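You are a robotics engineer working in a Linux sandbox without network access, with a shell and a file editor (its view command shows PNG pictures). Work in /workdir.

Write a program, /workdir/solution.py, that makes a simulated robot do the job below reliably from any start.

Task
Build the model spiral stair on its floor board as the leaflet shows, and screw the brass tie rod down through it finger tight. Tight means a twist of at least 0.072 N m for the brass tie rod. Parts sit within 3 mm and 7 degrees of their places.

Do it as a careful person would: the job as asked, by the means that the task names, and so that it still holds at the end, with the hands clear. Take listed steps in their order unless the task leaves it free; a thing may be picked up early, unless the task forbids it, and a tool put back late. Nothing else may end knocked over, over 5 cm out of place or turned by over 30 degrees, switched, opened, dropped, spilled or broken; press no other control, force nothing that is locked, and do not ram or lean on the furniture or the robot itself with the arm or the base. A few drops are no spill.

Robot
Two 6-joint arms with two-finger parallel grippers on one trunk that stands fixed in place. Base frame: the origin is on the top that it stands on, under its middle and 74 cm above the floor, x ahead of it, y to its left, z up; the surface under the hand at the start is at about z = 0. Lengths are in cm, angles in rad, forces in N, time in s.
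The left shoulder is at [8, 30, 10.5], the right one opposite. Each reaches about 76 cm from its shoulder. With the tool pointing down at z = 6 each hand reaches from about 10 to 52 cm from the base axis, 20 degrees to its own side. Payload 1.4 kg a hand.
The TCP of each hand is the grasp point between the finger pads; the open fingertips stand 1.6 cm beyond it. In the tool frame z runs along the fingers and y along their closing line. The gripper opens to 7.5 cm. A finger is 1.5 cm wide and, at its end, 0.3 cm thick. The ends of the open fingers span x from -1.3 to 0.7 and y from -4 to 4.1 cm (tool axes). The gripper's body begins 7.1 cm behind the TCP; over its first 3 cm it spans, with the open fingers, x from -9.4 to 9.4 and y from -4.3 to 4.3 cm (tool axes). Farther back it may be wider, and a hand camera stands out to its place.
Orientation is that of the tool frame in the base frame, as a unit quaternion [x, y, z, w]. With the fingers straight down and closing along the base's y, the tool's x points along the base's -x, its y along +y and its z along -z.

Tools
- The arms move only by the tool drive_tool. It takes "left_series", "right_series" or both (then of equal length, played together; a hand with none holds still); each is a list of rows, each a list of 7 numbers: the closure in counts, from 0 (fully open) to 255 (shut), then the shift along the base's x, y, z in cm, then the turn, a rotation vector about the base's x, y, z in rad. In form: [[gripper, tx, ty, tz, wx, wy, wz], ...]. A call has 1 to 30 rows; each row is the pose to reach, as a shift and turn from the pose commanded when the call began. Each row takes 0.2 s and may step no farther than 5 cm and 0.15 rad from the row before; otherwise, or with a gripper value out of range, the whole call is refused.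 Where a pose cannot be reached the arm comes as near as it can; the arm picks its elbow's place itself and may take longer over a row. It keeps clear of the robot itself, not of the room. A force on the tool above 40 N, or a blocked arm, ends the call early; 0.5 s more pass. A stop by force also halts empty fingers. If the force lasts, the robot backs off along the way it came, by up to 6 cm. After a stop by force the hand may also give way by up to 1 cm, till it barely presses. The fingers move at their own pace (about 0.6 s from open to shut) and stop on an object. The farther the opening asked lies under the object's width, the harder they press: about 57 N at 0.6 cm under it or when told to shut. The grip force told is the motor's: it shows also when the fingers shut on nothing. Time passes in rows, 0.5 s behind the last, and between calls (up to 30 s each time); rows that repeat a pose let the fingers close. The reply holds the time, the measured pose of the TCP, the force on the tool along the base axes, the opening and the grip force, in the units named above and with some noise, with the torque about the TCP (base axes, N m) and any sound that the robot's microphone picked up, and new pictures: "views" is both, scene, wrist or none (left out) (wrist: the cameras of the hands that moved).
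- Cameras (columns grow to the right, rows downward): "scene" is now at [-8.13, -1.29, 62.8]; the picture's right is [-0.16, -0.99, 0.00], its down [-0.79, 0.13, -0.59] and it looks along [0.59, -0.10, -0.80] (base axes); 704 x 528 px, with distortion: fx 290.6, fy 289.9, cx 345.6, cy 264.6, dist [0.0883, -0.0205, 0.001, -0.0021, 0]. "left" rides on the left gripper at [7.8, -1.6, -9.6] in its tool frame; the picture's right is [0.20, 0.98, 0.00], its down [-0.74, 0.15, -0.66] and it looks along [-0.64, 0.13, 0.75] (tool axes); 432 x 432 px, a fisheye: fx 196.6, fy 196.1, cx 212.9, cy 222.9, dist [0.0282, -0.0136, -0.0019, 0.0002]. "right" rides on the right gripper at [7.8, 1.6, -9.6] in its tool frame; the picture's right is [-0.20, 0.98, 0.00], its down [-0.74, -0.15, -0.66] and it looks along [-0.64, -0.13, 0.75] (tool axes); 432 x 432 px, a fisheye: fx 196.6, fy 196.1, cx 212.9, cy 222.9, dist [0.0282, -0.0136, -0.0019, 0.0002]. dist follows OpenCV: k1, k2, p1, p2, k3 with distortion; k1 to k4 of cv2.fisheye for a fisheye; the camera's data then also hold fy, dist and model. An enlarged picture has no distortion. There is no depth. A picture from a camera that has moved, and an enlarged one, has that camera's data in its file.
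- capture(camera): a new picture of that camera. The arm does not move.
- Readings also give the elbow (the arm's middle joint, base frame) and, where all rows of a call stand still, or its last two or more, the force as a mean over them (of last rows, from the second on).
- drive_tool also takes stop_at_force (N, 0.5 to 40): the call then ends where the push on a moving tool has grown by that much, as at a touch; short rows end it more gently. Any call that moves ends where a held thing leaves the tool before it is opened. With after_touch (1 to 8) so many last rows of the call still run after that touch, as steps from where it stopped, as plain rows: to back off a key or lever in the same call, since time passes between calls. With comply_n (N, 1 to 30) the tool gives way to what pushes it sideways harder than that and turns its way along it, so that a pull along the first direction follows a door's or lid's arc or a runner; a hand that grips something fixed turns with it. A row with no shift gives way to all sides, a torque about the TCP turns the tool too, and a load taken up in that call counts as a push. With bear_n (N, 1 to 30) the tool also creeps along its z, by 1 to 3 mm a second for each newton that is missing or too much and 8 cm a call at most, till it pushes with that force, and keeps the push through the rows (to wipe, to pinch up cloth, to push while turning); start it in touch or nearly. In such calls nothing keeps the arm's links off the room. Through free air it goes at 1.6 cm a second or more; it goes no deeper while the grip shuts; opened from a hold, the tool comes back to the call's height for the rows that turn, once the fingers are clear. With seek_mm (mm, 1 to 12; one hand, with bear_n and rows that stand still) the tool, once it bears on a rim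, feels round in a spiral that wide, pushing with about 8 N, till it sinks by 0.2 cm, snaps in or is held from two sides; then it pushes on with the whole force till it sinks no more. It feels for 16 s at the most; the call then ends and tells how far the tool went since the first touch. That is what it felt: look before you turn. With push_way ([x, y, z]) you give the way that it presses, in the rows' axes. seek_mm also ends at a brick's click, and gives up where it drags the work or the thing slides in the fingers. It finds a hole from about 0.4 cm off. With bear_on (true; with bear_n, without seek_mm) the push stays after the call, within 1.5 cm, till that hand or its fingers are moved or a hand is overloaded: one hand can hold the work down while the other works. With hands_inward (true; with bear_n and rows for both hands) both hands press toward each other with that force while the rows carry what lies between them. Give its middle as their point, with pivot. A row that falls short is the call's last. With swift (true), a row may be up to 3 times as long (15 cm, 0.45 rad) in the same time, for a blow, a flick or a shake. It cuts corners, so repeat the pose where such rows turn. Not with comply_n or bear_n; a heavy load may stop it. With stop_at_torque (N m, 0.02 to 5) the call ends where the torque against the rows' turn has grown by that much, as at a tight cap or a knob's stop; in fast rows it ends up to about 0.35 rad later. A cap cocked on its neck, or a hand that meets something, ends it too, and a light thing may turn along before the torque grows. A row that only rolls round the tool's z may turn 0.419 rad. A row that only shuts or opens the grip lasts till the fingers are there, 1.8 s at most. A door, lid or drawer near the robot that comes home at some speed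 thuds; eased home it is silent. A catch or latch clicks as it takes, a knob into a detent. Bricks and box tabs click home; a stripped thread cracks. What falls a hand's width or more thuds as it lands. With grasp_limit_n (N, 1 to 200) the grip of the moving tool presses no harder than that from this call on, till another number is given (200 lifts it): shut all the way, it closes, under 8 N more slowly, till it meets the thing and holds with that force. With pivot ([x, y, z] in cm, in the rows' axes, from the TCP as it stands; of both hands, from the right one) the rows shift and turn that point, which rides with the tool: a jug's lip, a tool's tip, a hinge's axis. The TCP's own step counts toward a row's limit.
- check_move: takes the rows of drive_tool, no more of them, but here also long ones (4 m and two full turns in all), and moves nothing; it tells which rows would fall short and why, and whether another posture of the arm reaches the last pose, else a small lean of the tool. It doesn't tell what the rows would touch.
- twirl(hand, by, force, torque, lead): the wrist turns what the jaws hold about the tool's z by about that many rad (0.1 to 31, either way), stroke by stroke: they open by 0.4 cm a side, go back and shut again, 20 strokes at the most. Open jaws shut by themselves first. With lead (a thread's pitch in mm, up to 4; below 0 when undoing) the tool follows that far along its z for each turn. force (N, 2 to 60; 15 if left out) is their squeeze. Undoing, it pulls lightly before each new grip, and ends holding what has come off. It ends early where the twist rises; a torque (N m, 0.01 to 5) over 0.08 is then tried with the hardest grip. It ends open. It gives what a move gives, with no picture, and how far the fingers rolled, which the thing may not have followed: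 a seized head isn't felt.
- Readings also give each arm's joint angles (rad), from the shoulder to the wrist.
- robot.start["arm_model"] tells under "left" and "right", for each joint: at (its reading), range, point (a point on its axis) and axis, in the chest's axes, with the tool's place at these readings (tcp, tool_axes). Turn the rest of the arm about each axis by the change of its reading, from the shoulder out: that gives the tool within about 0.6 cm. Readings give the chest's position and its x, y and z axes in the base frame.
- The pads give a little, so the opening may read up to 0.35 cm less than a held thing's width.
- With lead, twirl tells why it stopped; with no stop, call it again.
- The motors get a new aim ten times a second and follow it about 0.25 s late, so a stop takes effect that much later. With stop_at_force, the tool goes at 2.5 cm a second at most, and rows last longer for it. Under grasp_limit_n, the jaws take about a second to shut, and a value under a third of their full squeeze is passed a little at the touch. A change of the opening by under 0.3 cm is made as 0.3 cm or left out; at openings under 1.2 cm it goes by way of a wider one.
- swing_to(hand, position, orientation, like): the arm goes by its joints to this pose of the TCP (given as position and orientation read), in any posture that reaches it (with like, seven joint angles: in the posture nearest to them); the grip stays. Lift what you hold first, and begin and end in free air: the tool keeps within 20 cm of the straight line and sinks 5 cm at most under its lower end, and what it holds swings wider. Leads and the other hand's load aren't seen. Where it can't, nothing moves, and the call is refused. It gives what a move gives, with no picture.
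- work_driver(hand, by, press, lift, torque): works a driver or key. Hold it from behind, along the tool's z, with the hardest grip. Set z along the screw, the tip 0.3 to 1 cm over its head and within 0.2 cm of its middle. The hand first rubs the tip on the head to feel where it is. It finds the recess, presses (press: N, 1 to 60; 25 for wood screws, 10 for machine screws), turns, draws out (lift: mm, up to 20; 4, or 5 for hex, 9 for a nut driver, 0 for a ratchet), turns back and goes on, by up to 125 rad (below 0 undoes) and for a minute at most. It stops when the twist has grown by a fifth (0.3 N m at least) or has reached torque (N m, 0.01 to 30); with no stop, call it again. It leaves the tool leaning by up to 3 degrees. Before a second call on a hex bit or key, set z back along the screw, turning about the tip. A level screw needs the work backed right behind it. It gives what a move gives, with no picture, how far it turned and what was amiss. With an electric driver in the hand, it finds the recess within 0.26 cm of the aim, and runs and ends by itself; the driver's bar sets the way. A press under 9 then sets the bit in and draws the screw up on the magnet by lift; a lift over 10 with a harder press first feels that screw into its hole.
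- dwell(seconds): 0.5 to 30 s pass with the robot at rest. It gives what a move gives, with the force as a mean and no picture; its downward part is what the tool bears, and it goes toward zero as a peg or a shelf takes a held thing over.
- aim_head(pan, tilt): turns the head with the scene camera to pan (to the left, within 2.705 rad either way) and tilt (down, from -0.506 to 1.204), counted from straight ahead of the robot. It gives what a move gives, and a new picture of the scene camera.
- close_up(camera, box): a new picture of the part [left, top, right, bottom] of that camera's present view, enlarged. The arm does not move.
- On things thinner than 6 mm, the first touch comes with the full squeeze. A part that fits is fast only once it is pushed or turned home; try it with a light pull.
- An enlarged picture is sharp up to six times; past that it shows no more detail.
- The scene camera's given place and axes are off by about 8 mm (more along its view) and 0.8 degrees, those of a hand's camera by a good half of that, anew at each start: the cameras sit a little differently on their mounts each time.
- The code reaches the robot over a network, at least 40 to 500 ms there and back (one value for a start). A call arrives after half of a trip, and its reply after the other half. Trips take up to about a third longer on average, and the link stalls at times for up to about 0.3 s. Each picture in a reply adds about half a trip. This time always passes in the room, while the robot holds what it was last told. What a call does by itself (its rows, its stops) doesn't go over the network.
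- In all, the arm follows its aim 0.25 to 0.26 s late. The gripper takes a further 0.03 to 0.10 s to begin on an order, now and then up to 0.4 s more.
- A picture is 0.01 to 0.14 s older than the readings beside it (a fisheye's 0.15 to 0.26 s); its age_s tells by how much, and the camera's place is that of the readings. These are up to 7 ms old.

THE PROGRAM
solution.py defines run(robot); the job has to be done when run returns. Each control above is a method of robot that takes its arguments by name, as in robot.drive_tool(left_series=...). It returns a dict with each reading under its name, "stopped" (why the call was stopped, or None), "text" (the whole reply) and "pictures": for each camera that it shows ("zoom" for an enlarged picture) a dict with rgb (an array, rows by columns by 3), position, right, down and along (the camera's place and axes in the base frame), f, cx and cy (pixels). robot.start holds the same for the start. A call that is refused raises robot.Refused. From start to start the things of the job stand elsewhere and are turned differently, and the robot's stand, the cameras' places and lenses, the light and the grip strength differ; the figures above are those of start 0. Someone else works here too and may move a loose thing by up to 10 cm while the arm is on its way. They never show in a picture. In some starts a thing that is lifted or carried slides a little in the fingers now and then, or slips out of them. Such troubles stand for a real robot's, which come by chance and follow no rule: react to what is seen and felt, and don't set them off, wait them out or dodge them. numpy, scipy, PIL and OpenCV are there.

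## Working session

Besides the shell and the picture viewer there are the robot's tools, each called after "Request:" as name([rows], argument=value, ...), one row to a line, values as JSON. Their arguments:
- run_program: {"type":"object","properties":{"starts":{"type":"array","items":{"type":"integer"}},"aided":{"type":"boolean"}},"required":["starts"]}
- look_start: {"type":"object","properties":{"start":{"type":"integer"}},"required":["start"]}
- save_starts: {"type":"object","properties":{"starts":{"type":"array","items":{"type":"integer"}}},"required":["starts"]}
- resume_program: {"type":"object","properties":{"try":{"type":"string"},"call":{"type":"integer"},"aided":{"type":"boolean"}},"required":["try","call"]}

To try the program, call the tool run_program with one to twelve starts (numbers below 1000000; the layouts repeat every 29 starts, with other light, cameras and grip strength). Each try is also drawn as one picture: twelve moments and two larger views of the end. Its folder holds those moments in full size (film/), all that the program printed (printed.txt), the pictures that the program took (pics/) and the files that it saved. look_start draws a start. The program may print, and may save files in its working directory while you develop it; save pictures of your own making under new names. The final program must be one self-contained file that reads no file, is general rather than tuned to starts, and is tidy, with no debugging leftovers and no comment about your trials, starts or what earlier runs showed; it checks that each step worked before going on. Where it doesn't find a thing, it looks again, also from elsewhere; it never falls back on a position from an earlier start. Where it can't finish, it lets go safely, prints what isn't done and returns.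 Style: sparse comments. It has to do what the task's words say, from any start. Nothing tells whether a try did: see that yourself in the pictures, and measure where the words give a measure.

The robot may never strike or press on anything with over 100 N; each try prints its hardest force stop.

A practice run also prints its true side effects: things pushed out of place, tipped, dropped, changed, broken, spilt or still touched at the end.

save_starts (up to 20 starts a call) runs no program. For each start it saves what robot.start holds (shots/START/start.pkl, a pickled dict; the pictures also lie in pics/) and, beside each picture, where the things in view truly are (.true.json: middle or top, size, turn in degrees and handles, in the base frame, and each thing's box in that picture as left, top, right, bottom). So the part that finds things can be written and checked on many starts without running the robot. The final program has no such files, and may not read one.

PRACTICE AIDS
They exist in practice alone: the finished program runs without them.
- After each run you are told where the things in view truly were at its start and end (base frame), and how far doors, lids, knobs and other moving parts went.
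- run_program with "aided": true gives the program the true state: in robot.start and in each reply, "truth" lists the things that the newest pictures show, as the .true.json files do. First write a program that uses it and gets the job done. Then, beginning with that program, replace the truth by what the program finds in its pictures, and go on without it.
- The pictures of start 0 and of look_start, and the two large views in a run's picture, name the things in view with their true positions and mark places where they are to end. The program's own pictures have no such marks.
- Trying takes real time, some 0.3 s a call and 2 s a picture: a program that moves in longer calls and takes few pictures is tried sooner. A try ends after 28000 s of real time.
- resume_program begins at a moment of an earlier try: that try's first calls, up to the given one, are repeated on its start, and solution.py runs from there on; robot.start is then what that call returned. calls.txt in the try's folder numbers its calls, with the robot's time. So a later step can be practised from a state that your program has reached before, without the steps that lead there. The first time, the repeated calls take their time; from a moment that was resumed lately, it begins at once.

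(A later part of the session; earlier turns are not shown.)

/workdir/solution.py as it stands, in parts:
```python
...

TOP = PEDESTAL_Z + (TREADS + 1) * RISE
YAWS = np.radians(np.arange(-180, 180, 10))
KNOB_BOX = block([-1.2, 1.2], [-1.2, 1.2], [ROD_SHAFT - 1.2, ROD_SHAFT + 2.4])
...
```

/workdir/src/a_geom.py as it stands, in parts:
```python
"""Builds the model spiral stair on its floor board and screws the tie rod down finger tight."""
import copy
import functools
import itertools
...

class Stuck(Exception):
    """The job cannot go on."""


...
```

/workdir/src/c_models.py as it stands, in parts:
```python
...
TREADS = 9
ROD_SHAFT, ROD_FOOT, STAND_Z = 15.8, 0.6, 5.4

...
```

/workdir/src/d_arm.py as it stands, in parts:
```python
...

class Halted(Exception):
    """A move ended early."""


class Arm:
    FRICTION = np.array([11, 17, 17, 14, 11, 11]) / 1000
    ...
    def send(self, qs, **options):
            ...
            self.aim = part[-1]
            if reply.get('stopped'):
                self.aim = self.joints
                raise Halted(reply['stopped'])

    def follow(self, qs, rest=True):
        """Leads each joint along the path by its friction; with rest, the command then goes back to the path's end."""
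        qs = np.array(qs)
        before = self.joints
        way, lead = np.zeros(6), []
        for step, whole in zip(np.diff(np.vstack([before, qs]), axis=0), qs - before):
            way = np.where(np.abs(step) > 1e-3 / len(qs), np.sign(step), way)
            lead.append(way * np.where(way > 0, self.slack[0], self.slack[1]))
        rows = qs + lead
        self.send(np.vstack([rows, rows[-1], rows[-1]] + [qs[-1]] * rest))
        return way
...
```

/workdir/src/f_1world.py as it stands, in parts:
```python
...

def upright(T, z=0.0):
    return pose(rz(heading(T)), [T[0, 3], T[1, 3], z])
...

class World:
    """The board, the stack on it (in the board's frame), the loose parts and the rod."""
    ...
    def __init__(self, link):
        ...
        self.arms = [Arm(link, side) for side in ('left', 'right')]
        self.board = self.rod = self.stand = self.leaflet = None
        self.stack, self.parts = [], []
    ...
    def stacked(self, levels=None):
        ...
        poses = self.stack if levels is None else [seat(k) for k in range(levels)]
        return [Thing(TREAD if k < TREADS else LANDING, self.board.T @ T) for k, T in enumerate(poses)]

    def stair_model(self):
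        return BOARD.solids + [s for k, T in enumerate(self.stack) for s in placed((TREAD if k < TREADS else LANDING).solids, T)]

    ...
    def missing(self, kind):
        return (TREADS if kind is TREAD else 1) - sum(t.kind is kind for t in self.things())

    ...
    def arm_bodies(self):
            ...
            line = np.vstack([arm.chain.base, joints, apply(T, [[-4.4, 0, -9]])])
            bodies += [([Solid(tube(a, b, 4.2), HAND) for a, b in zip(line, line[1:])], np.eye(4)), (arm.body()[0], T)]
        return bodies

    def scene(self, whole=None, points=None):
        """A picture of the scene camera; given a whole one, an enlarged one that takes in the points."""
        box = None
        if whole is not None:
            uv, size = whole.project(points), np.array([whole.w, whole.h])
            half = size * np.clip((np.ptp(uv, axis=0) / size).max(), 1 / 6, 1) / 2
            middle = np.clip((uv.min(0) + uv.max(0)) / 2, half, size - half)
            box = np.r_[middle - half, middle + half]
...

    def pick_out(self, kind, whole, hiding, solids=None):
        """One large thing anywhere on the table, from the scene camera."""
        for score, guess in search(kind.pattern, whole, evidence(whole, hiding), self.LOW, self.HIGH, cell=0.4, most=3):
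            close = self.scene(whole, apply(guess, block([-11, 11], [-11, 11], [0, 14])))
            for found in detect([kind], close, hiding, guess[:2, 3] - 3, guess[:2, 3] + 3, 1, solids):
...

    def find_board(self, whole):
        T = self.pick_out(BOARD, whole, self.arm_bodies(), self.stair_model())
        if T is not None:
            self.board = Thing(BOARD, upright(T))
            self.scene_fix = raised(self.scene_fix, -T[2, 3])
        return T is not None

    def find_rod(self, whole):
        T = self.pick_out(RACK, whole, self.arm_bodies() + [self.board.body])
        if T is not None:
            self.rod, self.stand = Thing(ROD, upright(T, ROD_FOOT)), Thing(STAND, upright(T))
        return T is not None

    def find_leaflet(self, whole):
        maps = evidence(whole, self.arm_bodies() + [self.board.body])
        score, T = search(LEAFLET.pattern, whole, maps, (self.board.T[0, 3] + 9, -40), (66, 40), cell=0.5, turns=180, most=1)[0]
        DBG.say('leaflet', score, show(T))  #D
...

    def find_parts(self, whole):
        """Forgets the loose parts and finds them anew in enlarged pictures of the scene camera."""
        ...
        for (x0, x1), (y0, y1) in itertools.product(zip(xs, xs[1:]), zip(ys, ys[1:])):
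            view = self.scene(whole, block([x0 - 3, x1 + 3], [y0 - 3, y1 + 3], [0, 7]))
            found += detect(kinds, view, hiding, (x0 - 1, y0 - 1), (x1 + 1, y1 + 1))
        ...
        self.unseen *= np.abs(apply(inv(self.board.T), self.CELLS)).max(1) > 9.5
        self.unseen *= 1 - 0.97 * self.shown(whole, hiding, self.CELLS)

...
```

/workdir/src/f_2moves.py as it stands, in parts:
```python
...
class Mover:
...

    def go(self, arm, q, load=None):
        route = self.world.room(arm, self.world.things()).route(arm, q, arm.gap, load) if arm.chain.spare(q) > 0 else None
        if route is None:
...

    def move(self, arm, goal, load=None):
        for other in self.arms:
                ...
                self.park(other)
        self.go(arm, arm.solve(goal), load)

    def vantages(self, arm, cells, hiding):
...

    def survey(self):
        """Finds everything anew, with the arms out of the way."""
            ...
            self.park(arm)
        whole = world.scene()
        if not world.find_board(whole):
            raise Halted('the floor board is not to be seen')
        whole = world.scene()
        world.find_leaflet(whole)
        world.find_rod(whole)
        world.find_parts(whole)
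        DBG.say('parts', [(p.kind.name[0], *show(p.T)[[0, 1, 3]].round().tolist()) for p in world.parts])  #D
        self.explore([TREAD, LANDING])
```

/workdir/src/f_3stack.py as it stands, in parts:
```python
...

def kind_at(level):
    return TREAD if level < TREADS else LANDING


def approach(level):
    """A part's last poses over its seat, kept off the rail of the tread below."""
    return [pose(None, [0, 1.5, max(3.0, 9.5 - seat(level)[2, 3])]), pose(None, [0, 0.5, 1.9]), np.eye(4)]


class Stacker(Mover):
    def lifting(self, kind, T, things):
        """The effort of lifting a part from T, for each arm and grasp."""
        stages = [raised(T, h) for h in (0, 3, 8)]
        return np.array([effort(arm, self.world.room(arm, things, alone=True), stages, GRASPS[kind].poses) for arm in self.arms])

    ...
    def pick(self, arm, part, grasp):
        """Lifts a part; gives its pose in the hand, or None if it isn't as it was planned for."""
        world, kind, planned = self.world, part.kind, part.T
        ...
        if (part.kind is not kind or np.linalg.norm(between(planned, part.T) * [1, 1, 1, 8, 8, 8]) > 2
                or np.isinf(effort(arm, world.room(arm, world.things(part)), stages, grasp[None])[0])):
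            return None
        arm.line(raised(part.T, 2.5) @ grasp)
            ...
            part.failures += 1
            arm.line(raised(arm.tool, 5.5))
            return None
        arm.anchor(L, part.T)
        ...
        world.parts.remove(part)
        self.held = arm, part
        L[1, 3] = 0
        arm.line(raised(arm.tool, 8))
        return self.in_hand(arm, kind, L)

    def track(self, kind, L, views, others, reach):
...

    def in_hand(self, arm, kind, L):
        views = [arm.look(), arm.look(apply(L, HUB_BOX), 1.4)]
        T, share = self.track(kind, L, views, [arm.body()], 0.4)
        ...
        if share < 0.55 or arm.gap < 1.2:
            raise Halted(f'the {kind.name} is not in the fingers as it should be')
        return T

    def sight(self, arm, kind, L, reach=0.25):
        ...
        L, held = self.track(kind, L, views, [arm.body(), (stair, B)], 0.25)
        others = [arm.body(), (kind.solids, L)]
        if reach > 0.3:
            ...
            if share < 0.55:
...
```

View /tmp/w/m.jpg

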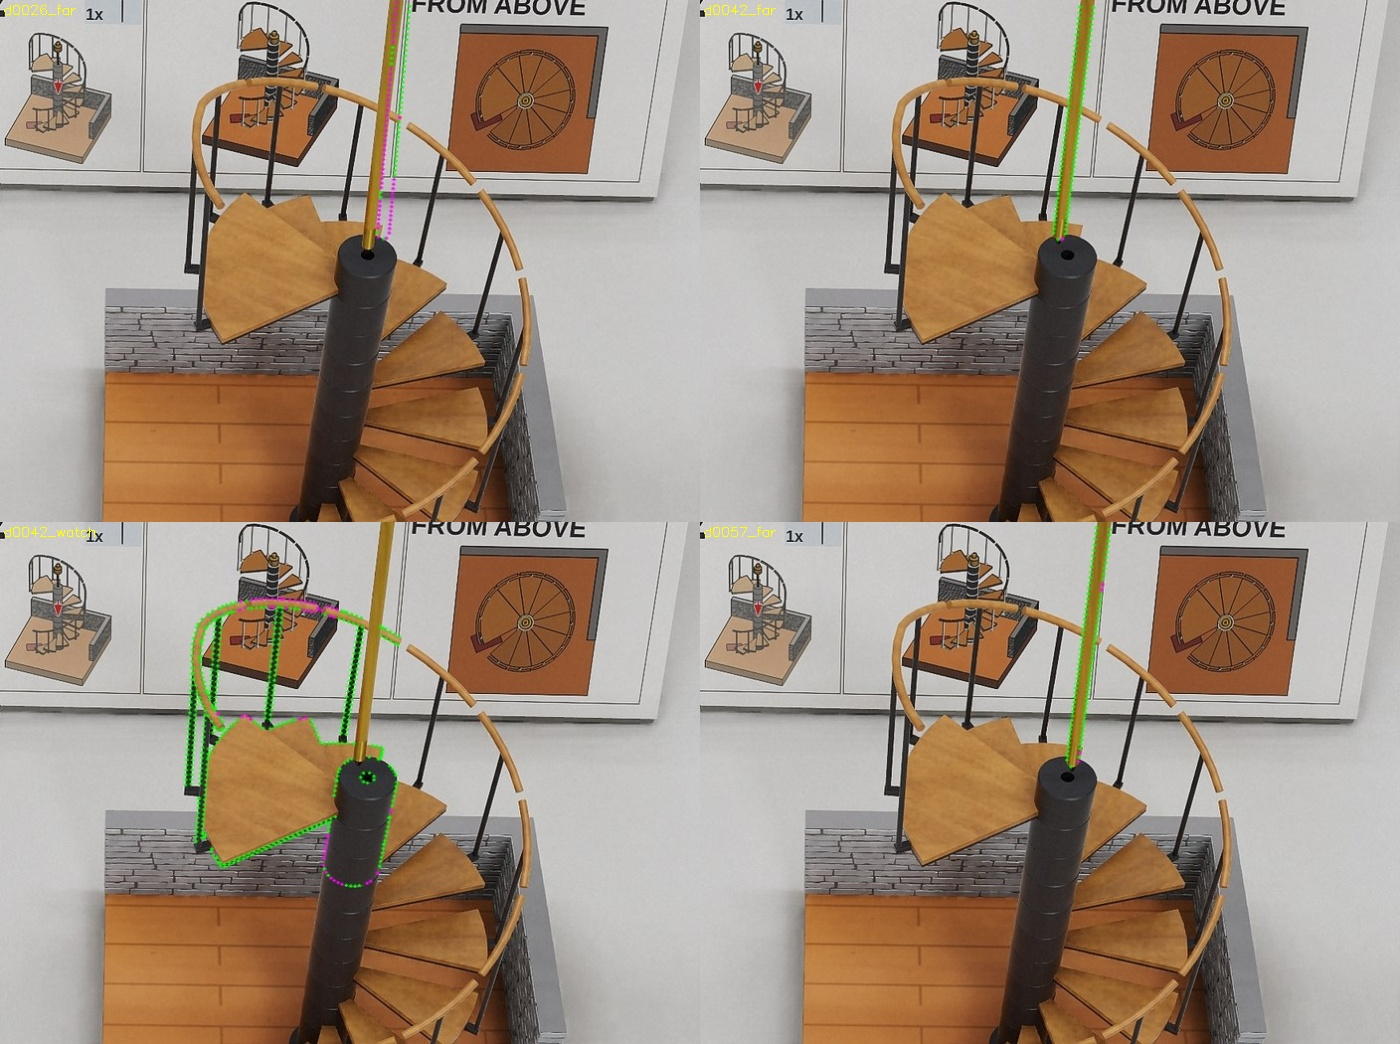

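View /tmp/w/m2.jpg

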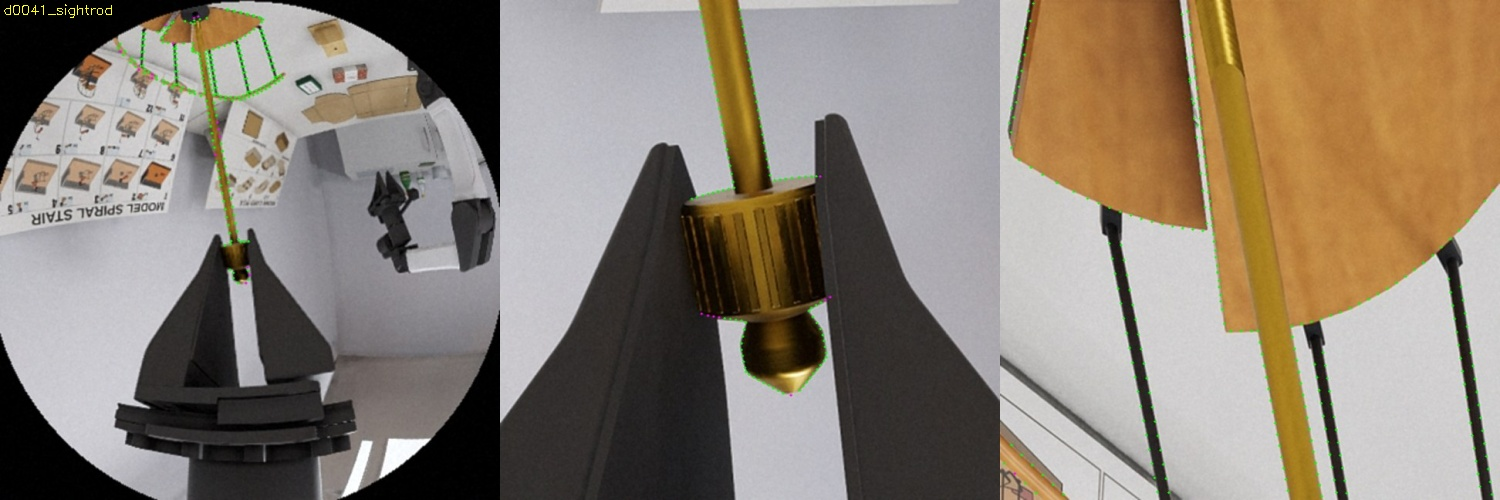

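```bash
cd /workdir; cp -r src /tmp/w/src_before_join; python3 - <<'EOF'
def edit(p, *pairs):
    s=open(p).read()
    for a,b in pairs:
        assert s.count(a)==1,(p,a,s.count(a))
        s=s.replace(a,b)
    open(p,'w').write(s)

edit('src/d_arm.py',
('''            if reply.get('stopped'):
                self.aim = self.joints
                raise Halted(reply['stopped'])

    def follow(self, qs, rest=True):''','''            if reply.get('stopped'):
                self.settle_aim()
                raise Halted(reply['stopped'])

    def settle_aim(self):
        """After a stop the commanded pose is unknown: commands the pose where the hand is."""
        self.aim = np.clip(self.joints, self.chain.lo + 0.01, self.chain.hi - 0.01)
        T = self.chain.fk(self.aim)
        with contextlib.suppress(self.link.robot.Refused):
            self.link.call('swing_to', hand=self.side, position=T[:3, 3].tolist(), like=np.insert(self.aim, 2, 0).tolist(),
                           orientation=Rotation.from_matrix(T[:3, :3]).as_quat().tolist())

    def follow(self, qs, rest=True, **options):'''),
("[qs[-1]] * rest))","[qs[-1]] * rest), **options)"))
edit('src/a_geom.py',("import copy\n","import contextlib\nimport copy\n"),
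('''class Stuck(Exception):
    """The job cannot go on."""
''','''class Halted(Exception):
    """A step did not go as planned."""
'''))
edit('src/d_arm.py',('''class Halted(Exception):
    """A move ended early."""


''',''))

edit('src/f_1world.py',
('''def upright(T, z=0.0):''','''class Hold:
    """A thing in a hand, with its pose L in the tool's frame."""

    def __init__(self, arm, thing, L):
        self.arm, self.thing, self.kind, self.L = arm, thing, thing.kind, L
        self.failures = 0


def upright(T, z=0.0):'''),
("self.board = self.rod = self.stand = self.leaflet = None","self.board = self.rod = self.stand = self.leaflet = self.held = self.whole = None"),
("sum(t.kind is kind for t in self.things())","sum(t.kind is kind for t in self.things() + [self.held] if t)\n\n    def load(self, arm):\n        if self.held and self.held.arm is arm:\n            return carried(self.held.L, self.held.kind.balls)\n        return None"),
('''(arm.body()[0], T)]
        return bodies

    def scene(self, whole=None, points=None):
        """A picture of the scene camera; given a whole one, an enlarged one that takes in the points."""
        box = None
        if whole is not None:
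            uv, size = whole.project(points), np.array([whole.w, whole.h])''','''(arm.body()[0], T)]
        if self.held:
            bodies.append((self.held.kind.solids, self.held.arm.tool @ self.held.L))
        return bodies

    def scene(self, points=None):
        """A picture of the scene camera; with points, an enlarged one that takes them in."""
        box = None
        if points is not None:
            uv, size = self.whole.project(points), np.array([self.whole.w, self.whole.h])'''),
("def pick_out(self, kind, whole, hiding, solids=None):","def pick_out(self, kind, hiding, solids=None):"),
("search(kind.pattern, whole, evidence(whole, hiding), self.LOW","search(kind.pattern, self.whole, evidence(self.whole, hiding), self.LOW"),
("close = self.scene(whole, apply(guess","close = self.scene(apply(guess"),
('''    def find_board(self, whole):
        T = self.pick_out(BOARD, whole, self.arm_bodies(), self.stair_model())
        if T is not None:
            self.board = Thing(BOARD, upright(T))
            self.scene_fix = raised(self.scene_fix, -T[2, 3])
        return T is not None

    def find_rod(self, whole):
        T = self.pick_out(RACK, whole, self.arm_bodies() + [self.board.body])
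        if T is not None:
            self.rod, self.stand = Thing(ROD, upright(T, ROD_FOOT)), Thing(STAND, upright(T))
        return T is not None

    def find_leaflet(self, whole):
        maps = evidence(whole, self.arm_bodies() + [self.board.body])
        score, T = search(LEAFLET.pattern, whole, maps,''','''    def find_board(self):
        self.whole = self.scene()
        T = self.pick_out(BOARD, self.arm_bodies(), self.stair_model())
        if T is None and self.stack:
            T = self.pick_out(BOARD, self.arm_bodies())
        if T is not None:
            self.board = Thing(BOARD, upright(T))
            self.scene_fix, self.whole = raised(self.scene_fix, -T[2, 3]), self.whole.moved(pose(None, -T[2, 3] * UP))
        return T is not None

    def find_stack(self):
        """Looks how many parts stand on the board, from the one that was to come next downwards."""
        hiding, known = self.arm_bodies(), self.stack
        for level in range(min(len(known), TREADS), -1, -1):
            self.stack = known[:level]
            solids, place = kind_at(level).solids, self.board.T @ (known + [seat(level)])[level]
            view = self.scene(apply(place, block([-7, 7], [-7, 7], [-2, 6])))
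            others = hiding + [(self.stair_model(), self.board.T)]
            T, share, agree = fit(solids, place, [view], others, 0.4, sigma=(1, 1, 1e-3, 0.003, 0.003, 0.1))
            miss = between(self.board.T @ seat(level), T)
            DBG.say('stack level', level, miss * U, share, agree)  #D
            DBG.draw('level', [view], [(solids, T)], others)  #D
            if share > 0.6 and agree > 60 and np.linalg.norm(miss[:3]) < 0.3 and np.abs(miss[3:]).max() < 0.11:
                self.stack.append(seat(level) @ pose(rz(miss[5])))
                break

    def find_rod(self):
        self.rod = None
        hiding = self.arm_bodies() + [(self.stair_model(), self.board.T)]
        if len(self.stack) > TREADS:
            view = self.scene(apply(self.board.T, block([-3, 3], [-3, 3], [TOP - 3, TOP + 5])))
            T, share, agree = fit_rod(raised(self.board.T, ROD_REST + 0.5), [view], hiding, 1.2, sigma=(0.01, 0.01, 1, 1e-3, 1e-3, 1e-3))
            DBG.say('rod in column', show(T), share, agree)  #D
            DBG.draw('column', [view], [(ROD.solids, T)], hiding)  #D
            if share > 0.5 and agree > 30:
                self.rod = Thing(ROD, pose(None, self.board.T[:3, 3] + T[2, 3] * UP))
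                return
        T = self.pick_out(RACK, hiding)
        if T is not None:
            self.rod, self.stand = Thing(ROD, upright(T, ROD_FOOT)), Thing(STAND, upright(T))

    @property
    def threaded(self):
        return self.rod is not None and self.rod.distance(self.board) < 2 and len(self.stack) > TREADS

    def find_leaflet(self):
        maps = evidence(self.whole, self.arm_bodies() + [self.board.body])
        score, T = search(LEAFLET.pattern, self.whole, maps,'''),
("def find_parts(self, whole):","def find_parts(self):"),
("view = self.scene(whole, block([x0 - 3","view = self.scene(block([x0 - 3"),
("self.shown(whole, hiding, self.CELLS)","self.shown(self.whole, hiding, self.CELLS)"),
("[Thing(TREAD if k < TREADS else LANDING, self.board.T @ T)","[Thing(kind_at(k), self.board.T @ T)"),
("placed((TREAD if k < TREADS else LANDING).solids, T)","placed(kind_at(k).solids, T)"),
('''class World:''','''def kind_at(level):
    return TREAD if level < TREADS else LANDING


def fit_rod(L, views, others, reach, **options):
    """Fits the rod from several places along its own axis, where its long edges give no hold."""
    fits = []
    for slide in np.linspace(-reach, reach, 1 + 2 * int(reach / 0.25)) if reach >= 0.25 else [0]:
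        T = fit(ROD.solids, L @ pose(None, slide * UP), views, others, min(reach, 0.6), **options)[0]
        fits.append(fit(ROD.solids, T, views, others, 0.15, **options))
    return max(fits, key=lambda f: f[2])


class World:'''))
edit('src/c_models.py',("ROD_SHAFT, ROD_FOOT, STAND_Z = 15.8, 0.6, 5.4","TOP = PEDESTAL_Z + (TREADS + 1) * RISE\nROD_SHAFT, ROD_FOOT, ROD_REST, STAND_Z = 15.8, 0.6, 2.75, 5.4"))

edit('src/f_2moves.py',
("        self.held = None\n",""),
('''    def go(self, arm, q, load=None):
        route = self.world.room(arm, self.world.things()).route(arm, q, arm.gap, load) if arm.chain.spare(q) > 0 else None''','''    def go(self, arm, q):
        world = self.world
        route = world.room(arm, world.things()).route(arm, q, arm.gap, world.load(arm)) if arm.chain.spare(q) > 0 else None'''),
("def move(self, arm, goal, load=None):","def move(self, arm, goal):"),
("        self.go(arm, arm.solve(goal), load)\n",'''        self.go(arm, arm.solve(goal))

    def back_off(self, arm):
        """Draws a hand out from among things, upwards or, if empty, also backwards."""
        room, load = self.world.room(arm, self.world.things()), self.world.load(arm)
        for _ in range(4):
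            goals = [raised(arm.tool, 2.5)] + [arm.tool @ pose(None, -2.5 * UP)] * (load is None)
            goals = [T for T in goals if arm.chain.spare(arm.solve(T)) > 0.01]
            clear = room.clearance(arm, arm.solve(np.array([arm.tool] + goals)), arm.gap, load)
            if clear[0] > 2 or not goals:
                return
            arm.line(goals[clear[1:].argmax()], 1.2)
'''),
('''    def survey(self):''','''    def fit_stair(self, arm, views, others, reach):
        """The board's pose in the tool's frame, and the share of the stair's edges that agree with it."""
        stair, B = self.world.stair_model(), inv(arm.tool) @ self.world.board.T
        if reach > 0.3:
            B, share, _ = fit(stair, B, views[:1], others, reach)
            if share < 0.55:
                self.seek_stair(arm, views[0], others)
                B = inv(arm.tool) @ self.world.board.T
        return fit(stair, B, views, others, 0.25)[:2]

    def survey(self):'''),
('''        whole = world.scene()
        if not world.find_board(whole):
            raise Halted('the floor board is not to be seen')
        whole = world.scene()
        world.find_leaflet(whole)
        world.find_rod(whole)
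        world.find_parts(whole)
''','''        if not world.find_board():
            self.link.call('aim_head', pan=self.rng.uniform(-0.4, 0.4), tilt=self.rng.uniform(0.85, 1.15))
            raise Halted('the floor board is not to be seen')
        world.find_stack()
        if world.leaflet is None:
            world.find_leaflet()
        if not world.held or world.held.kind is not ROD:
            world.find_rod()
        world.parts = []
        if len(world.stack) <= TREADS:
            world.find_parts()
'''),
("        self.explore([TREAD, LANDING])","        if not world.held:\n            self.explore([TREAD, LANDING])"))

edit('src/f_3stack.py',
('''def kind_at(level):
    return TREAD if level < TREADS else LANDING


''',''),
('''"""Lifts a part; gives its pose in the hand, or None if it isn't as it was planned for."""''','''"""Lifts a part, unless it is no longer as it was planned for."""'''),
('''grasp[None])[0])):
            return None''','''grasp[None])[0])):
            return'''),
('''            arm.line(raised(arm.tool, 5.5))
            return None''','''            arm.line(raised(arm.tool, 5.5))
            return'''),
('''        self.held = arm, part
        L[1, 3] = 0
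        arm.line(raised(arm.tool, 8))
        return self.in_hand(arm, kind, L)''','''        L[1, 3] = 0
        world.held = Hold(arm, part, L)
        arm.line(raised(arm.tool, 8))
        self.in_hand()'''),
('''    def in_hand(self, arm, kind, L):
''','''    def in_hand(self):
        hold = self.world.held
        arm, kind, L = hold.arm, hold.kind, hold.L
'''),
('''as it should be')
        return T''','''as it should be')
        hold.L = T
        return T'''),
('''        others = [arm.body(), (kind.solids, L)]
        if reach > 0.3:
            B, share, _ = fit(stair, B, views[:1], others, reach)
            if share < 0.55:
                self.seek_stair(arm, views[0], others)
                B = inv(arm.tool) @ world.board.T
        B, share, _ = fit(stair, B, views, others, 0.25)
''','''        others = [arm.body(), (kind.solids, L)]
        B, share = self.fit_stair(arm, views, others, reach)
'''),
('''        arm.anchor(B, world.board.T)
        return L, S

    def place(self, arm, kind, L):
        world, level = self.world, len(self.world.stack)
        over, beside, _ = approach(level)

        arm.lean, arm.offset = arm.at_stair
        self.move(arm, world.board.T @ seat(level) @ over @ inv(L), carried(L, kind.balls))''','''        arm.anchor(B, world.board.T)
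        if world.held:
            world.held.L = L
        return L, S

    def place(self):
        world, level = self.world, len(self.world.stack)
        arm, kind, L = world.held.arm, world.held.kind, world.held.L
        over, beside, _ = approach(level)
        arm.lean, arm.offset = arm.at_stair
        self.move(arm, world.board.T @ seat(level) @ over @ inv(L))'''),
("            return self.place(arm, kind, L)","            raise Halted('the board has been moved')"),
('''        arm.grip(OPEN)
        self.held = None
        L, S''','''        arm.grip(OPEN)
        world.held = None
        L, S'''),
('''    def set_down(self, arm, part, L, T):
        world = self.world
        self.move(arm, raised(T, 8) @ inv(L), carried(L, part.kind.balls))
        L = self.in_hand(arm, part.kind, L)''','''    def set_down(self, T):
        world = self.world
        arm, part = world.held.arm, world.held.thing
        self.move(arm, raised(T, 8) @ inv(world.held.L))
        L = self.in_hand()'''),
('''        self.held = None
        part.T = T''','''        world.held = None
        part.T = T'''),
('''        L = self.pick(arm, part, grasp)
        if L is not None and spot is None:
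            self.place(arm, part.kind, L)
        elif L is not None:
            self.set_down(arm, part, L, spot)''','''        self.pick(arm, part, grasp)
        if self.world.held and spot is not None:
            self.set_down(spot)'''))
EOF
cat > src/f_4rod.py <<'EOF'
# ---------------------------------------------------------------- the tie rod

YAWS = np.radians(np.arange(-180, 180, 10))
KNOB_BOX = block([-1.2, 1.2], [-1.2, 1.2], [ROD_SHAFT - 1.2, ROD_SHAFT + 2.4])
MOUTH_BOX = block([-1, 1], [-1, 1], [TOP, TOP + 1.5])
OVER = TOP + 1.6


def knob_grasp(yaw, tilt):
    """The tool's pose in the rod's frame with the knob between the finger pads."""
    R = tool_axes(yaw, tilt)
    return pose(R, (ROD_SHAFT + 0.8) * UP - R @ [-0.25, 0, 0.8])


class Threader(Stacker):
    def round_column(self, arm):
        """The room, but for the rod and the column that it goes into."""
        world = self.world
        room = world.room(arm, world.things(world.rod), alone=True)
        room.balls = room.balls[np.linalg.norm(room.balls[:, :2] - world.board.T[:2, 3], axis=1) > 1.5]
        return room

    def threading(self, arm, grasps):
        """The effort of lowering the rod through the column with the best of these grasps, and its first and last yaw."""
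        world, room = self.world, self.round_column(arm)
        axis = world.board.T[:3, 3]
        cost = np.array([effort(arm, room, [pose(None, axis + h * UP)], grasps) for h in np.linspace(OVER, ROD_REST, 9)])
        sightline = axis - world.whole.eye
        in_the_way = np.clip(0.9 - np.abs(wrap(YAWS - math.atan2(sightline[1], sightline[0]))), 0, 1)
        plans = []
        for i, j in itertools.product(np.flatnonzero(np.isfinite(cost[0])), np.flatnonzero(np.isfinite(cost[-1]))):
            way = cost[np.arange(9), np.round(np.interp(np.arange(9), [1, 6], [i, j])).astype(int)]
            plans.append((way.max() + way.mean() + 15 * in_the_way[i] + 0.1 * abs(i - j), tuple(YAWS[[i, j]])))
        return min(plans, default=(np.inf, None))

    def plan_rod(self):
        """The arm and the grasp with which to take the rod."""
        world, plans = self.world, []
        foot = pose(None, world.rod.T[:3, 3])
        for arm, tilt in itertools.product(self.arms, (0.9, 1.0, 1.1, 1.2)):
            grasps = np.array([knob_grasp(yaw, tilt) for yaw in YAWS])
            room = world.room(arm, world.things(world.rod), alone=True)
            take = np.maximum(effort(arm, room, [raised(foot, h) for h in (0, 3, 7)], grasps),
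                              effort(arm, room, [foot], grasps @ pose(None, -5 * UP)))
            plans.append((take.min() + self.threading(arm, grasps)[0] + 10 * tilt, arm, grasps[take.argmin()]))
        cost, arm, grasp = min(plans, key=lambda p: p[0])
        DBG.say('rod plan', cost, arm.side, 'tilt', math.acos(-grasp[2, 2]), 'yaw', np.degrees(math.atan2(grasp[1, 2], grasp[0, 2])))  #D
        if np.isinf(cost):
            raise Halted('the tie rod is out of reach')
        return arm, grasp

    def rod_views(self, arm, L):
        return [arm.look(), arm.look(apply(L, KNOB_BOX))]

    def take_rod(self):
        """Draws the rod out of its stand, unless that has been moved."""
        world = self.world
        if world.rod is None:
            raise Halted('the tie rod is not to be seen')
        arm, grasp = self.plan_rod()
        self.acquaint(arm)
        self.move(arm, pose(None, world.rod.T[:3, 3]) @ grasp @ pose(None, -5 * UP))
        view, tool, centre = arm.look(), arm.tool, world.stand.T[:2, 3]
        found = detect([RACK], view.moved(tool), [(arm.body()[0], tool)], centre - 12, centre + 12, 3)
        if not found:
            raise Halted('the tie rod is gone')
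        rack = inv(tool) @ found[0].T
        rack = fit(RACK.solids, rack, [view], [arm.body()], 0.5)[0]
        moved = found[0].distance(world.stand) > 2.5
        world.stand.T = upright(tool @ rack) if moved else pose(rz(heading(tool @ rack)), world.stand.T[:3, 3])
        world.rod.T = pose(None, world.stand.T[:3, 3] + ROD_FOOT * UP)
        DBG.say('rack', between(tool @ rack, world.stand.T) * U, found[0].quality)  #D
        DBG.draw('rack', [view], [(RACK.solids, rack)], [arm.body()])  #D
        arm.anchor(rack, world.stand.T)
        if moved:
            return
        L = inv(arm.tool) @ world.rod.T
        others = [arm.body(), (STAND.solids, rack)]
        views = self.rod_views(arm, L)
        L, share, _ = fit_rod(L, views, others, 0.6)
        DBG.say('rod', between(arm.tool @ L, world.rod.T) * U, share)  #D
        DBG.draw('rod', views, [(ROD.solids, L)], others)  #D
        rod = arm.tool @ L
        rod[:3, :3] = onto(UP, rod[:3, 2])
        arm.line(rod @ grasp, 1.2)
        arm.settle(rod @ grasp, near=(0.07, 0.07, 0.08), angle=0.02)
        L = inv(arm.tool) @ rod
        arm.grip(0, 20)
        DBG.say('gripped rod', arm.gap, arm.read('gripper_force'))  #D
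        if not 1.1 < arm.gap < 1.9:
            raise Halted('the grasp missed the knob')
        world.held, world.rod = Hold(arm, world.rod, L), None
        arm.line(raised(arm.tool, 7), 0.8)

    def rod_in_hand(self):
        """The held rod's pose in the tool's frame, with its heading that of the hand."""
        hold = self.world.held
        arm = hold.arm
        views = self.rod_views(arm, hold.L) + [arm.look(apply(hold.L, block([-1, 1], [-1, 1], [-1, 1.5])))]
        L, share, _ = fit_rod(hold.L, views, [arm.body()], 0.6)
        DBG.say('rod held', between(hold.L, L) * U, share, arm.gap)  #D
        DBG.draw('rodheld', views, [(ROD.solids, L)], [arm.body()])  #D
        DBG.keep('rodheld', views, L=L, gap=arm.gap)  #D
        if share < 0.55 or arm.gap < 1.1:
            raise Halted('the tie rod is not in the fingers as it should be')
        hold.L = L @ pose(rz(math.atan2(L[2, 1], L[2, 0])))
        return hold.L

    def mouth(self, B, views, others):
        """The top of the loose column, with the board's axes, near the board's pose B."""
        stair, n = self.world.stair_model(), len(LANDING.solids)
        rest = stair[:-n] + stair[2 - n:], B
        top = fit(LANDING.solids[:2], B @ self.world.stack[-1], views, others + [rest], 0.15, sigma=[0.05] * 3 + [1e-4] * 3)[0]
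        return pose(B[:3, :3], apply(top, RISE * UP))

    def sight_rod(self, arm, L, reach=0.5, correct=True):
        """The held rod and the column's mouth, both in the tool's frame."""
        world = self.world
        stair, B = world.stair_model(), inv(arm.tool) @ world.board.T
        views = self.rod_views(arm, L)
        B = fit(stair, B, views[:1], [arm.body(), (ROD.solids, L)], reach)[0]
        views.append(arm.look(apply(B, MOUTH_BOX), 1.0))
        L, held, _ = fit_rod(L, views, [arm.body(), (stair, B)], 0.3)
        others = [arm.body(), (ROD.solids, L)]
        B, share, _ = fit(stair, B, views, others, 0.25)
        M = self.mouth(B, views, others)
        DBG.say('sight rod', show(inv(M) @ L), 'mouth', (inv(B) @ M)[:3, 3], 'knob', apply(L, [0, 0, ROD_SHAFT + 0.55]), held, share, 'innov', between(arm.tool @ M, raised(world.board.T, TOP)) * U, 'F', arm.read('contact_force'))  #D
        DBG.draw('sightrod', views, [(ROD.solids, L), (stair, B)], [arm.body()])  #D
        DBG.keep('sightrod', views, L=L, B=B, M=M, gap=arm.gap)  #D
        if min(held, share) < 0.5 or arm.gap < 1.1:
            raise Halted('the tie rod or the column is not to be seen')
        if correct:
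            arm.anchor(B, world.board.T)
        return L, M

    def watch(self, guess, reach=0.5):
        """The scene camera's picture of the column's top and the landing's pose in it; None if it isn't seen."""
        world = self.world
        view, hiding = world.scene(apply(guess, HUB_BOX)), world.arm_bodies()
        below = inv(world.stack[-1])
        model = LANDING.solids + [s for T in world.stack[-3:-1] for s in placed(TREAD.solids, below @ T)]
        T = fit(model, guess, [view], hiding, reach, sigma=(1, 1, 0.01, 0.05, 0.05, 0.05))[0]
        T, share, agree = fit(model, T, [view], hiding, 0.15, sigma=(1, 1, 0.01, 0.05, 0.05, 0.05))
        DBG.say('   watch', show(T), share, agree)  #D
        DBG.draw('watch', [view], [(model, T)], hiding)  #D
        return (view, T) if share > 0.6 and agree > 150 else None

    def second_sight(self, arm, L, M, top):
        """The held rod, turned about its knob to where both cameras agree that the tip is; None if they don't."""
        rod, seen = inv(M) @ L, self.watch(top)
        if seen is None:
            return None
        view, top = seen
        B, hiding = top @ inv(self.world.stack[-1]), self.world.arm_bodies()[:-1]
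        N = self.mouth(B, [view], hiding + [(ROD.solids, raised(B, TOP) @ rod)])
        tip, eye = rod[:3, 3], apply(inv(N), view.eye)
        others, fits = hiding + [(self.world.stair_model(), B)], []
        for aside in np.outer([0, -0.3, 0.3, -0.6, 0.6], unit(np.cross(UP, eye))):
            fits.append(fit_rod(N @ pose(None, aside) @ rod, [view], others, 0.5, sigma=(1, 1, 1, 0.02, 0.02, 0.02)))
            if fits[-1][1] > 0.85:
                break
        far, share, _ = max(fits, key=lambda f: f[2])
        other = (inv(N) @ far)[:3, 3]
        ray, across = unit(other - eye), unit(np.cross(UP, apply(inv(M), arm.camera.eye)))
        hidden = np.isfinite(cast(hiding, view.eye, unit(N[:3, 3] - view.eye)[None])[0][0])
        DBG.say('   second sight', other, share, hidden, len(fits))  #D
        DBG.draw('far', [view], [(ROD.solids, far)], hiding)  #D
        DBG.keep('far', [view], T=far, N=N, guess=N @ rod)  #D
        if share < 0.6 or hidden or np.linalg.norm(np.cross(ray, other - tip)) > 1.0:
            return None
        hand = np.outer(across, across) / 0.05 ** 2 + np.diag(1 / np.square([0.5, 0.5, 0.12]))
        scene = (np.eye(3) - np.outer(ray, ray)) / 0.04 ** 2
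        tip = np.linalg.solve(hand + scene, hand @ tip + scene @ other)
        return M @ pose(onto(rod[:3, 2], apply(rod, ROD_SHAFT * UP) - tip) @ rod[:3, :3], tip)

    def enter(self, yaw, top):
        """Pecks at the column's mouth till the tip is in it."""
        hold = self.world.held
        arm = hold.arm
        for attempt in range(8):
            aside = self.rng.normal(size=3) * [1, 1, 0] * 0.04 * max(attempt - 1, 0)
            for _ in range(7):
                near, M = self.sight_rod(arm, hold.L)
                both = self.second_sight(arm, near, M, top)
                hold.L = L = near if both is None else both
                mouth, drift = (arm.tool @ M)[:3, 3] + aside, arm.dip(L)[1][:3]
                tip = (arm.tool @ L)[:3, 3] - mouth
                miss = np.linalg.norm(tip + tip[2] * drift)
                DBG.say('   tip', tip, 'miss', miss)  #D
                if miss < 0.1 and tip[2] < 0.7:
                    break
                if tip[2] < 0.15:
                    arm.lower(L, tip[2] - 0.5)
                goal = pose(rz(yaw), mouth - (0.4 if miss < 0.4 else 0.9) * drift)
                arm.settle(goal, L, (0.05, 0.05, 0.13), (0.03, 0.03, 0.2), 4)
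            else:
                continue
            for _ in range(3):
                left = (arm.tool @ L)[2, 3] - mouth[2] + 0.6
                if left > 0.15:
                    arm.lower(L, min(left, 0.5))
            now, M = self.sight_rod(arm, L, correct=False)
            depth = -(inv(M) @ now)[2, 3]
            if depth > 0.3:
                return
            arm.lower(L, -0.5 - max(depth, 0))
        raise Halted('the tie rod will not go into the column')

    def thread(self, yaws, rest):
        """Lowers the rod through the loose column, steering so that its top stays where it stood."""
        world, top, steer, stalls = self.world, rest, np.zeros(6), 0
        hold, arm = world.held, world.held.arm
        mouth, to_mouth = raised(pose(None, world.board.T[:3, 3]), TOP), pose(None, RISE * UP)
        aim = (arm.tool @ hold.L)[2, 3]
        for _ in range(25):
            L, along = hold.L, pose(None, (TOP - aim) * UP)
            goal = nudge(mouth, steer) @ pose(rz(np.interp(aim, [ROD_REST + 4.2, TOP - 0.6], yaws[::-1])))
            arm.line(goal @ inv(L @ along), 0.6)
            arm.settle(goal, L @ along, (0.13, 0.13, 0.5), (0.02, 0.02, 0.2), 3)
            views = self.rod_views(arm, L)
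            now, share, _ = fit_rod(L, views, [arm.body(), (world.stair_model(), inv(arm.tool) @ world.board.T)], 0.3)
            slip = apply(inv(L) @ now, ROD_SHAFT * UP) - ROD_SHAFT * UP
            if share > 0.5 and abs(slip[2]) > 0.15:
                hold.L = L @ pose(None, slip[2] * UP)
            height = (arm.tool @ hold.L)[2, 3]
            seen, lean = self.watch(top, 0.8), np.zeros(6)
            if seen:
                top = seen[1]
                lean = between(rest @ to_mouth, top @ to_mouth) * [1, 1, 0, 1, 1, 0]
            DBG.say('thread', aim, height, 'lean', lean * U, 'steer', steer * U, 'slip', slip, share, 'F', arm.read('contact_force'))  #D
            steer -= lean * ([0.7] * 3 + [0.5 * (height < TOP - 3)] * 3)
            stalls += height > aim + 0.8
            if stalls > 3 or arm.gap < 1.1:
                break
            if np.linalg.norm(lean[:2]) < 0.35:
                if height < ROD_REST + 0.6:
                    arm.lower(hold.L, max(height - ROD_REST, 0.05))
                    return
                aim = max(ROD_REST + 0.2, min(aim, height) - (1.5 if height > TOP - 2 else 2.5))
        raise Halted('the tie rod sticks in the column')

    def insert_rod(self):
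        world = self.world
        arm, L = world.held.arm, self.rod_in_hand()
        cost, yaws = self.threading(arm, np.array([pose(rz(yaw)) @ inv(L) for yaw in YAWS]))
        DBG.say('threading', cost, yaws and np.degrees(yaws))  #D
        if np.isinf(cost):
            raise Halted('the column is out of reach')
        top = world.board.T @ world.stack[-1]
        if self.watch(top, 0.8) is None:
            raise Halted('the column is not where it was')
        arm.lean, arm.offset = arm.at_stair
        self.move(arm, pose(rz(yaws[0]), world.board.T[:3, 3] + (OVER + 0.5) * UP) @ inv(L))
        world.held.L = self.sight_rod(arm, self.rod_in_hand(), 1.5)[0]
        seen = self.watch(top, 0.8)
        if seen is None:
            raise Halted('the column is not where it was')
        save_state(self, 'over')  #D
        self.enter(yaws[0], seen[1])
        try:
            self.thread(yaws, seen[1])
        finally:
            arm.grip(OPEN)
            world.held, world.rod = None, Thing(ROD, pose(None, world.board.T[:3, 3] + ROD_REST * UP))
            self.link.call('dwell', seconds=1.5)
        arm.line(arm.tool @ pose(None, -4 * UP), 0.8)
EOF
cat > src/f_5screw.py <<'EOF'
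# ---------------------------------------------------------------- screwing the rod down

PITCH, TIGHT = 0.07, 0.13


def turning_grasp(yaw, tilt):
    """As knob_grasp, but with the fingertips above the knob's underside, clear of the column."""
    R = tool_axes(yaw, tilt)
    return pose(R, polar(-0.2, yaw, ROD_SHAFT + 0.37) - R @ [0.4, 0, 1.6])


class Crank:
    """One hand's way round the knob, with the arm's errors as polynomials of the yaw."""

    def __init__(self, arm, world, tilt, yaw):
        self.arm, self.world, self.tilt, self.yaw = arm, world, tilt, yaw
        self.errors = None

    def grasp(self, yaw):
        return self.world.rod.T @ turning_grasp(yaw, self.tilt)

    def correct(self, yaw):
        if self.errors is not None:
            error = np.polyval(self.errors, yaw)
            self.arm.offset, self.arm.lean = error[:3], rot(error[3:])

    def swing(self, goal, press=0.0, **options):
        arm, qs = self.arm, []
        for yaw in np.linspace(self.yaw, goal, 2 + int(abs(goal - self.yaw) / 0.09))[1:]:
            self.correct(yaw)
            qs.append(arm.solve(raised(self.grasp(yaw), -press)))
        if not arm.chain.spare(np.array(qs)).min() > -0.02:
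            raise Halted('the knob is out of reach')
        try:
            arm.follow(qs, **options)
        finally:
            self.yaw = heading(arm.tool @ inv(turning_grasp(0, self.tilt)))
            self.correct(self.yaw)

    def stroke(self, goal, press):
        """Turns the gripped knob; tells whether the twist ended that."""
        try:
            self.swing(goal, press, stop_at_torque=TIGHT)
        except Halted as stop:
            if 'torque' in str(stop):
                return True
            if 'left the tool' not in str(stop):
                raise
        return False


class Screwer(Threader):
    def plan_turn(self):
        """Arm, tilt and the widest run of yaws, clockwise, through which the hand can turn the knob."""
        plans = []
        stages = [pose(None, self.world.board.T[:3, 3] + (TOP - ROD_SHAFT + h) * UP) for h in (0, 1.0)]
        for arm, tilt in itertools.product(self.arms, (0.3, 0.4, 0.45, 0.5, 0.6, 0.7)):
            cost = effort(arm, self.round_column(arm), stages, np.array([turning_grasp(yaw, tilt) for yaw in YAWS]))
            for i, j in itertools.combinations(range(len(YAWS)), 2):
                if j - i > 2:
                    plans.append((cost[i:j + 1].max() + 6 * tilt - min(j - i, 10), arm, tilt, YAWS[[j, i]]))
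        cost, *plan = min(plans, key=lambda p: p[0])
        DBG.say('turn plan', cost, plan[0].side, plan[1], np.degrees(plan[2]))  #D
        if np.isinf(cost):
            raise Halted('the knob is out of reach')
        return plan

    def sight_knob(self, arm, reach=0.5):
        """Corrects the arm by the knob; gives the gap between the knob and the column."""
        world, planned = self.world, self.world.board.T
        stair, rod = world.stair_model(), inv(world.board.T) @ world.rod.T
        views = [arm.look()]
        B = self.fit_stair(arm, views, [arm.body(), (ROD.solids, inv(arm.tool) @ world.rod.T)], reach)[0]
        if world.board.T is not planned:
            raise Halted('the board has been moved')
        views.append(arm.look(apply(B @ rod, KNOB_BOX), 1.3))
        B, share, _ = fit(stair, B, views, [arm.body(), (ROD.solids, B @ rod)], 0.25)
        local, others = [v.moved(inv(B)) for v in views], [(arm.body()[0], inv(B)), (stair, np.eye(4))]
        rod, own, _ = fit_rod(rod, local, others, reach * 0.6, sigma=(0.002, 0.002, 1, 1e-4, 1e-4, 1e-4))
        knob = apply(rod, ROD_SHAFT * UP)
        DBG.say('sight knob', knob - TOP * UP, 'in hand', apply(B @ rod, [0, 0, ROD_SHAFT + 0.55]), share, own, 'innov', between(arm.tool @ raised(B, 0) @ pose(None, TOP * UP), raised(world.board.T, TOP)) * U)  #D
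        DBG.draw('knob', views, [(ROD.solids, B @ rod), (stair, B)], [arm.body()])  #D
        DBG.keep('knob', views, L=B @ rod, B=B, gap=arm.gap)  #D
        if share < 0.45 or own < 0.4:
            raise Halted('the knob is not to be seen')
        arm.anchor(B @ pose(None, knob * [1, 1, 0]), world.board.T)
        return knob[2] - TOP

    def screw(self):
        """Turns the knob in strokes till it lies on the column and twice running stops the hand by its twist."""
        world = self.world
        arm, tilt, (first, last) = self.plan_turn()
        crank = Crank(arm, world, tilt, (first + last) / 2)

        def believe(gap):
            world.rod.T = pose(None, world.board.T[:3, 3] + (TOP - ROD_SHAFT + max(gap, 0)) * UP)
            return gap

        self.acquaint(arm)
        arm.lean, arm.offset = arm.at_stair
        self.move(arm, crank.grasp(crank.yaw) @ pose(None, -4 * UP))
        believe(self.sight_knob(arm, 1.5))
        arm.line(crank.grasp(crank.yaw), 1.2)
        self.sight_knob(arm)
        yaws, errors, gaps = np.linspace(first, last, 4), [], []
        for yaw in yaws:
            crank.swing(yaw)
            gaps.append(self.sight_knob(arm))
            errors.append(np.r_[arm.offset, rotvec(arm.lean)])
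        crank.errors = np.polyfit(yaws, errors, 2)
        start = gap = believe(gaps[0])
        save_state(self, 'crank')  #D
        stops, turned, look = 0, 0.0, False
        while turned < 16 * 2 * np.pi:
            crank.swing(first)
            look = look or gap < 0.2 or self.rng.random() < 0.3
            if look:
                offset = arm.offset
                gap = believe(0.5 * gap + 0.5 * self.sight_knob(arm))
                crank.errors[-1, :3] += 0.6 * (arm.offset - offset)
                crank.correct(first)
            arm.settle(crank.grasp(first), near=(0.15, 0.15, 0.11), angle=0.035, rounds=3)
            arm.grip(0, 20 if gap > 0.2 else 40)
            press = min(0.1 + 0.01 * turned, 0.3) if gap > start - 0.12 and gap > 0.3 else 0
            stopped = 1.25 < arm.gap < 1.65 and crank.stroke(last, press)
            angle = first - crank.yaw
            DBG.say('STROKE', round(np.degrees(angle)), 'gap', gap, 'grip', arm.gap, arm.read('gripper_force'), 'stopped', stopped, 'M', arm.read('wrist_torque'), DBG.true('brass tie rod'), DBG.true('stair landing')[-1:], DBG.true('stair floor board'))  #D
            arm.grip(2.5, 20)
            stops = stops + 1 if stopped and (angle < 0.7 or not stops) else 0
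            if stops >= 2 and gap < 0.17:
                arm.line(arm.tool @ pose(None, -4 * UP), 1.2)
                return
            if stops > 4:
                raise Halted('the tie rod binds before it is down')
            gap = believe(gap - PITCH * angle / (2 * np.pi))
            turned, look = turned + max(angle, 1.0), angle < first - last - 0.2
        raise Halted('the tie rod does not come tight')
EOF
cat > src/f_6job.py <<'EOF'
# ---------------------------------------------------------------- the whole job

class Builder(Screwer):
    SETBACKS = 12

    def __init__(self, robot):
        super().__init__(robot)
        self.troubles = (Halted, robot.Refused)
        self.tight = False

    def advance(self):
        world, hold = self.world, self.world.held
        if hold is None:
            if len(world.stack) <= TREADS:
                self.step()
            elif not world.threaded:
                self.take_rod()
            else:
                self.screw()
                self.tight = True
        elif hold.kind is ROD:
            self.insert_rod()
        elif hold.kind is kind_at(len(world.stack)) and hold.failures < 2:
            self.in_hand() if hold.failures else None
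            self.place()
        else:
            self.set_down(hold.thing.T)

    def recover(self):
        """Opens empty fingers and draws both hands clear."""
        world = self.world
        if world.held:
            world.held.failures += 1
            if world.held.arm.gap < 1.1:
                world.held = None
        for arm in self.arms:
            if world.load(arm) is None and abs(arm.gap - OPEN) > 0.3:
                arm.grip(OPEN)
            self.back_off(arm)

    def work(self):
        self.wake()
        for setback in range(self.SETBACKS):
            try:
                if setback:
                    self.recover()
                self.survey()
                for _ in range(80):
                    self.advance()
                    DBG.check(self)  #D
                    if self.tight:
                        return None
                trouble = 'it goes on for too long'
            except self.troubles as error:
                trouble = str(error)
                DBG.say('SETBACK', trouble, DBG.where())  #D
                DBG.setback(self, trouble)  #D
        return trouble

    def withdraw(self):
        for action in [self.recover] + [functools.partial(self.park, arm) for arm in self.arms]:
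            with contextlib.suppress(*self.troubles):
                action()


def run(robot):
    builder = Builder(robot)
    trouble = builder.work()
    builder.withdraw()
    if trouble:
        world = builder.world
        print(f'Not done ({trouble}): {len(world.stack)} of {TREADS + 1} parts are stacked, and the tie rod is',
              'not tight.' if world.threaded else 'not in the column.')
EOF
python3 - <<'EOF'
p='/workdir/src/z_dbg.py'; s=open(p).read()
s=s.replace('''    def save(self):''','''    def true(self, name):
        return [v for t in self.truth or [] if t['name'] == name for v in (*np.round(t.get('centre'), 2).tolist(), t.get('yaw'))]
    def where(self):
        import traceback, sys
        return ' < '.join(f'{f.name}:{f.lineno}' for f in traceback.extract_tb(sys.exc_info()[2])[::-1])
    def check(self, b):
        if not b.world.held: save_state(b, f'{self.n:04d}')
    def setback(self, b, trouble):
        self.setbacks.append(trouble[:50]); save_state(b, f'{self.n:04d}')
        if len(self.setbacks) >= self.patience: raise KeyboardInterrupt
    def save(self):''').replace("self.out = None\n","self.out = None; self.setbacks = []; self.patience = 99\n",1)
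s=s.replace("rest={k: getattr(w, k) for k in ('stack', 'back', 'unseen', 'scene_fix')})","held=w.held and (w.held.arm.side, th(w.held.thing), w.held.L), whole=w.whole and {**w.whole.__dict__, 'rgb': None}, rest={k: getattr(w, k) for k in ('stack', 'back', 'unseen', 'scene_fix')})")
s=s.replace("arms = [{k: (v.__dict__ if k == 'camera' and v else v)","arms = [{k: ({**v.__dict__, 'rgb': None} if k == 'camera' and v else v)")
s=s.replace("    DBG.say('STATE', tag)\n","    DBG.say('STATE', tag, level=2)\n")
s+='''    if d.get('held'):
        side, t, L = d['held']; w.held = Hold(b.arms[side == 'right'], Thing(kinds[t[0]], t[1]), L)
    if d.get('whole'):
        w.whole = View.__new__(View); w.whole.__dict__.update(d['whole'])
def guarded(robot, action, b=None):
    t0 = time.time()
    b = b or Builder(robot)
    try:
        action(b)
    except BaseException as e:
        import traceback
        DBG.say(traceback.format_exc()); print('ERR', repr(e))
    finally:
        DBG.save()
        print('real', round(time.time() - t0), 'cpu', round(time.process_time()), 'stack', len(b.world.stack), 'tight', b.tight, DBG.setbacks)
'''
open(p,'w').write(s)
EOF
cat > src/x_full.py <<'EOF'
def run(robot):
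    DBG.patience = 4
    def action(b):
        print(b.work()); b.withdraw()
    guarded(robot, action)
EOF
./build.sh x_full.py && python3 -m pyflakes solution.py 2>&1 | head -20
```

```text
python3.13: No module named pyflakes
```

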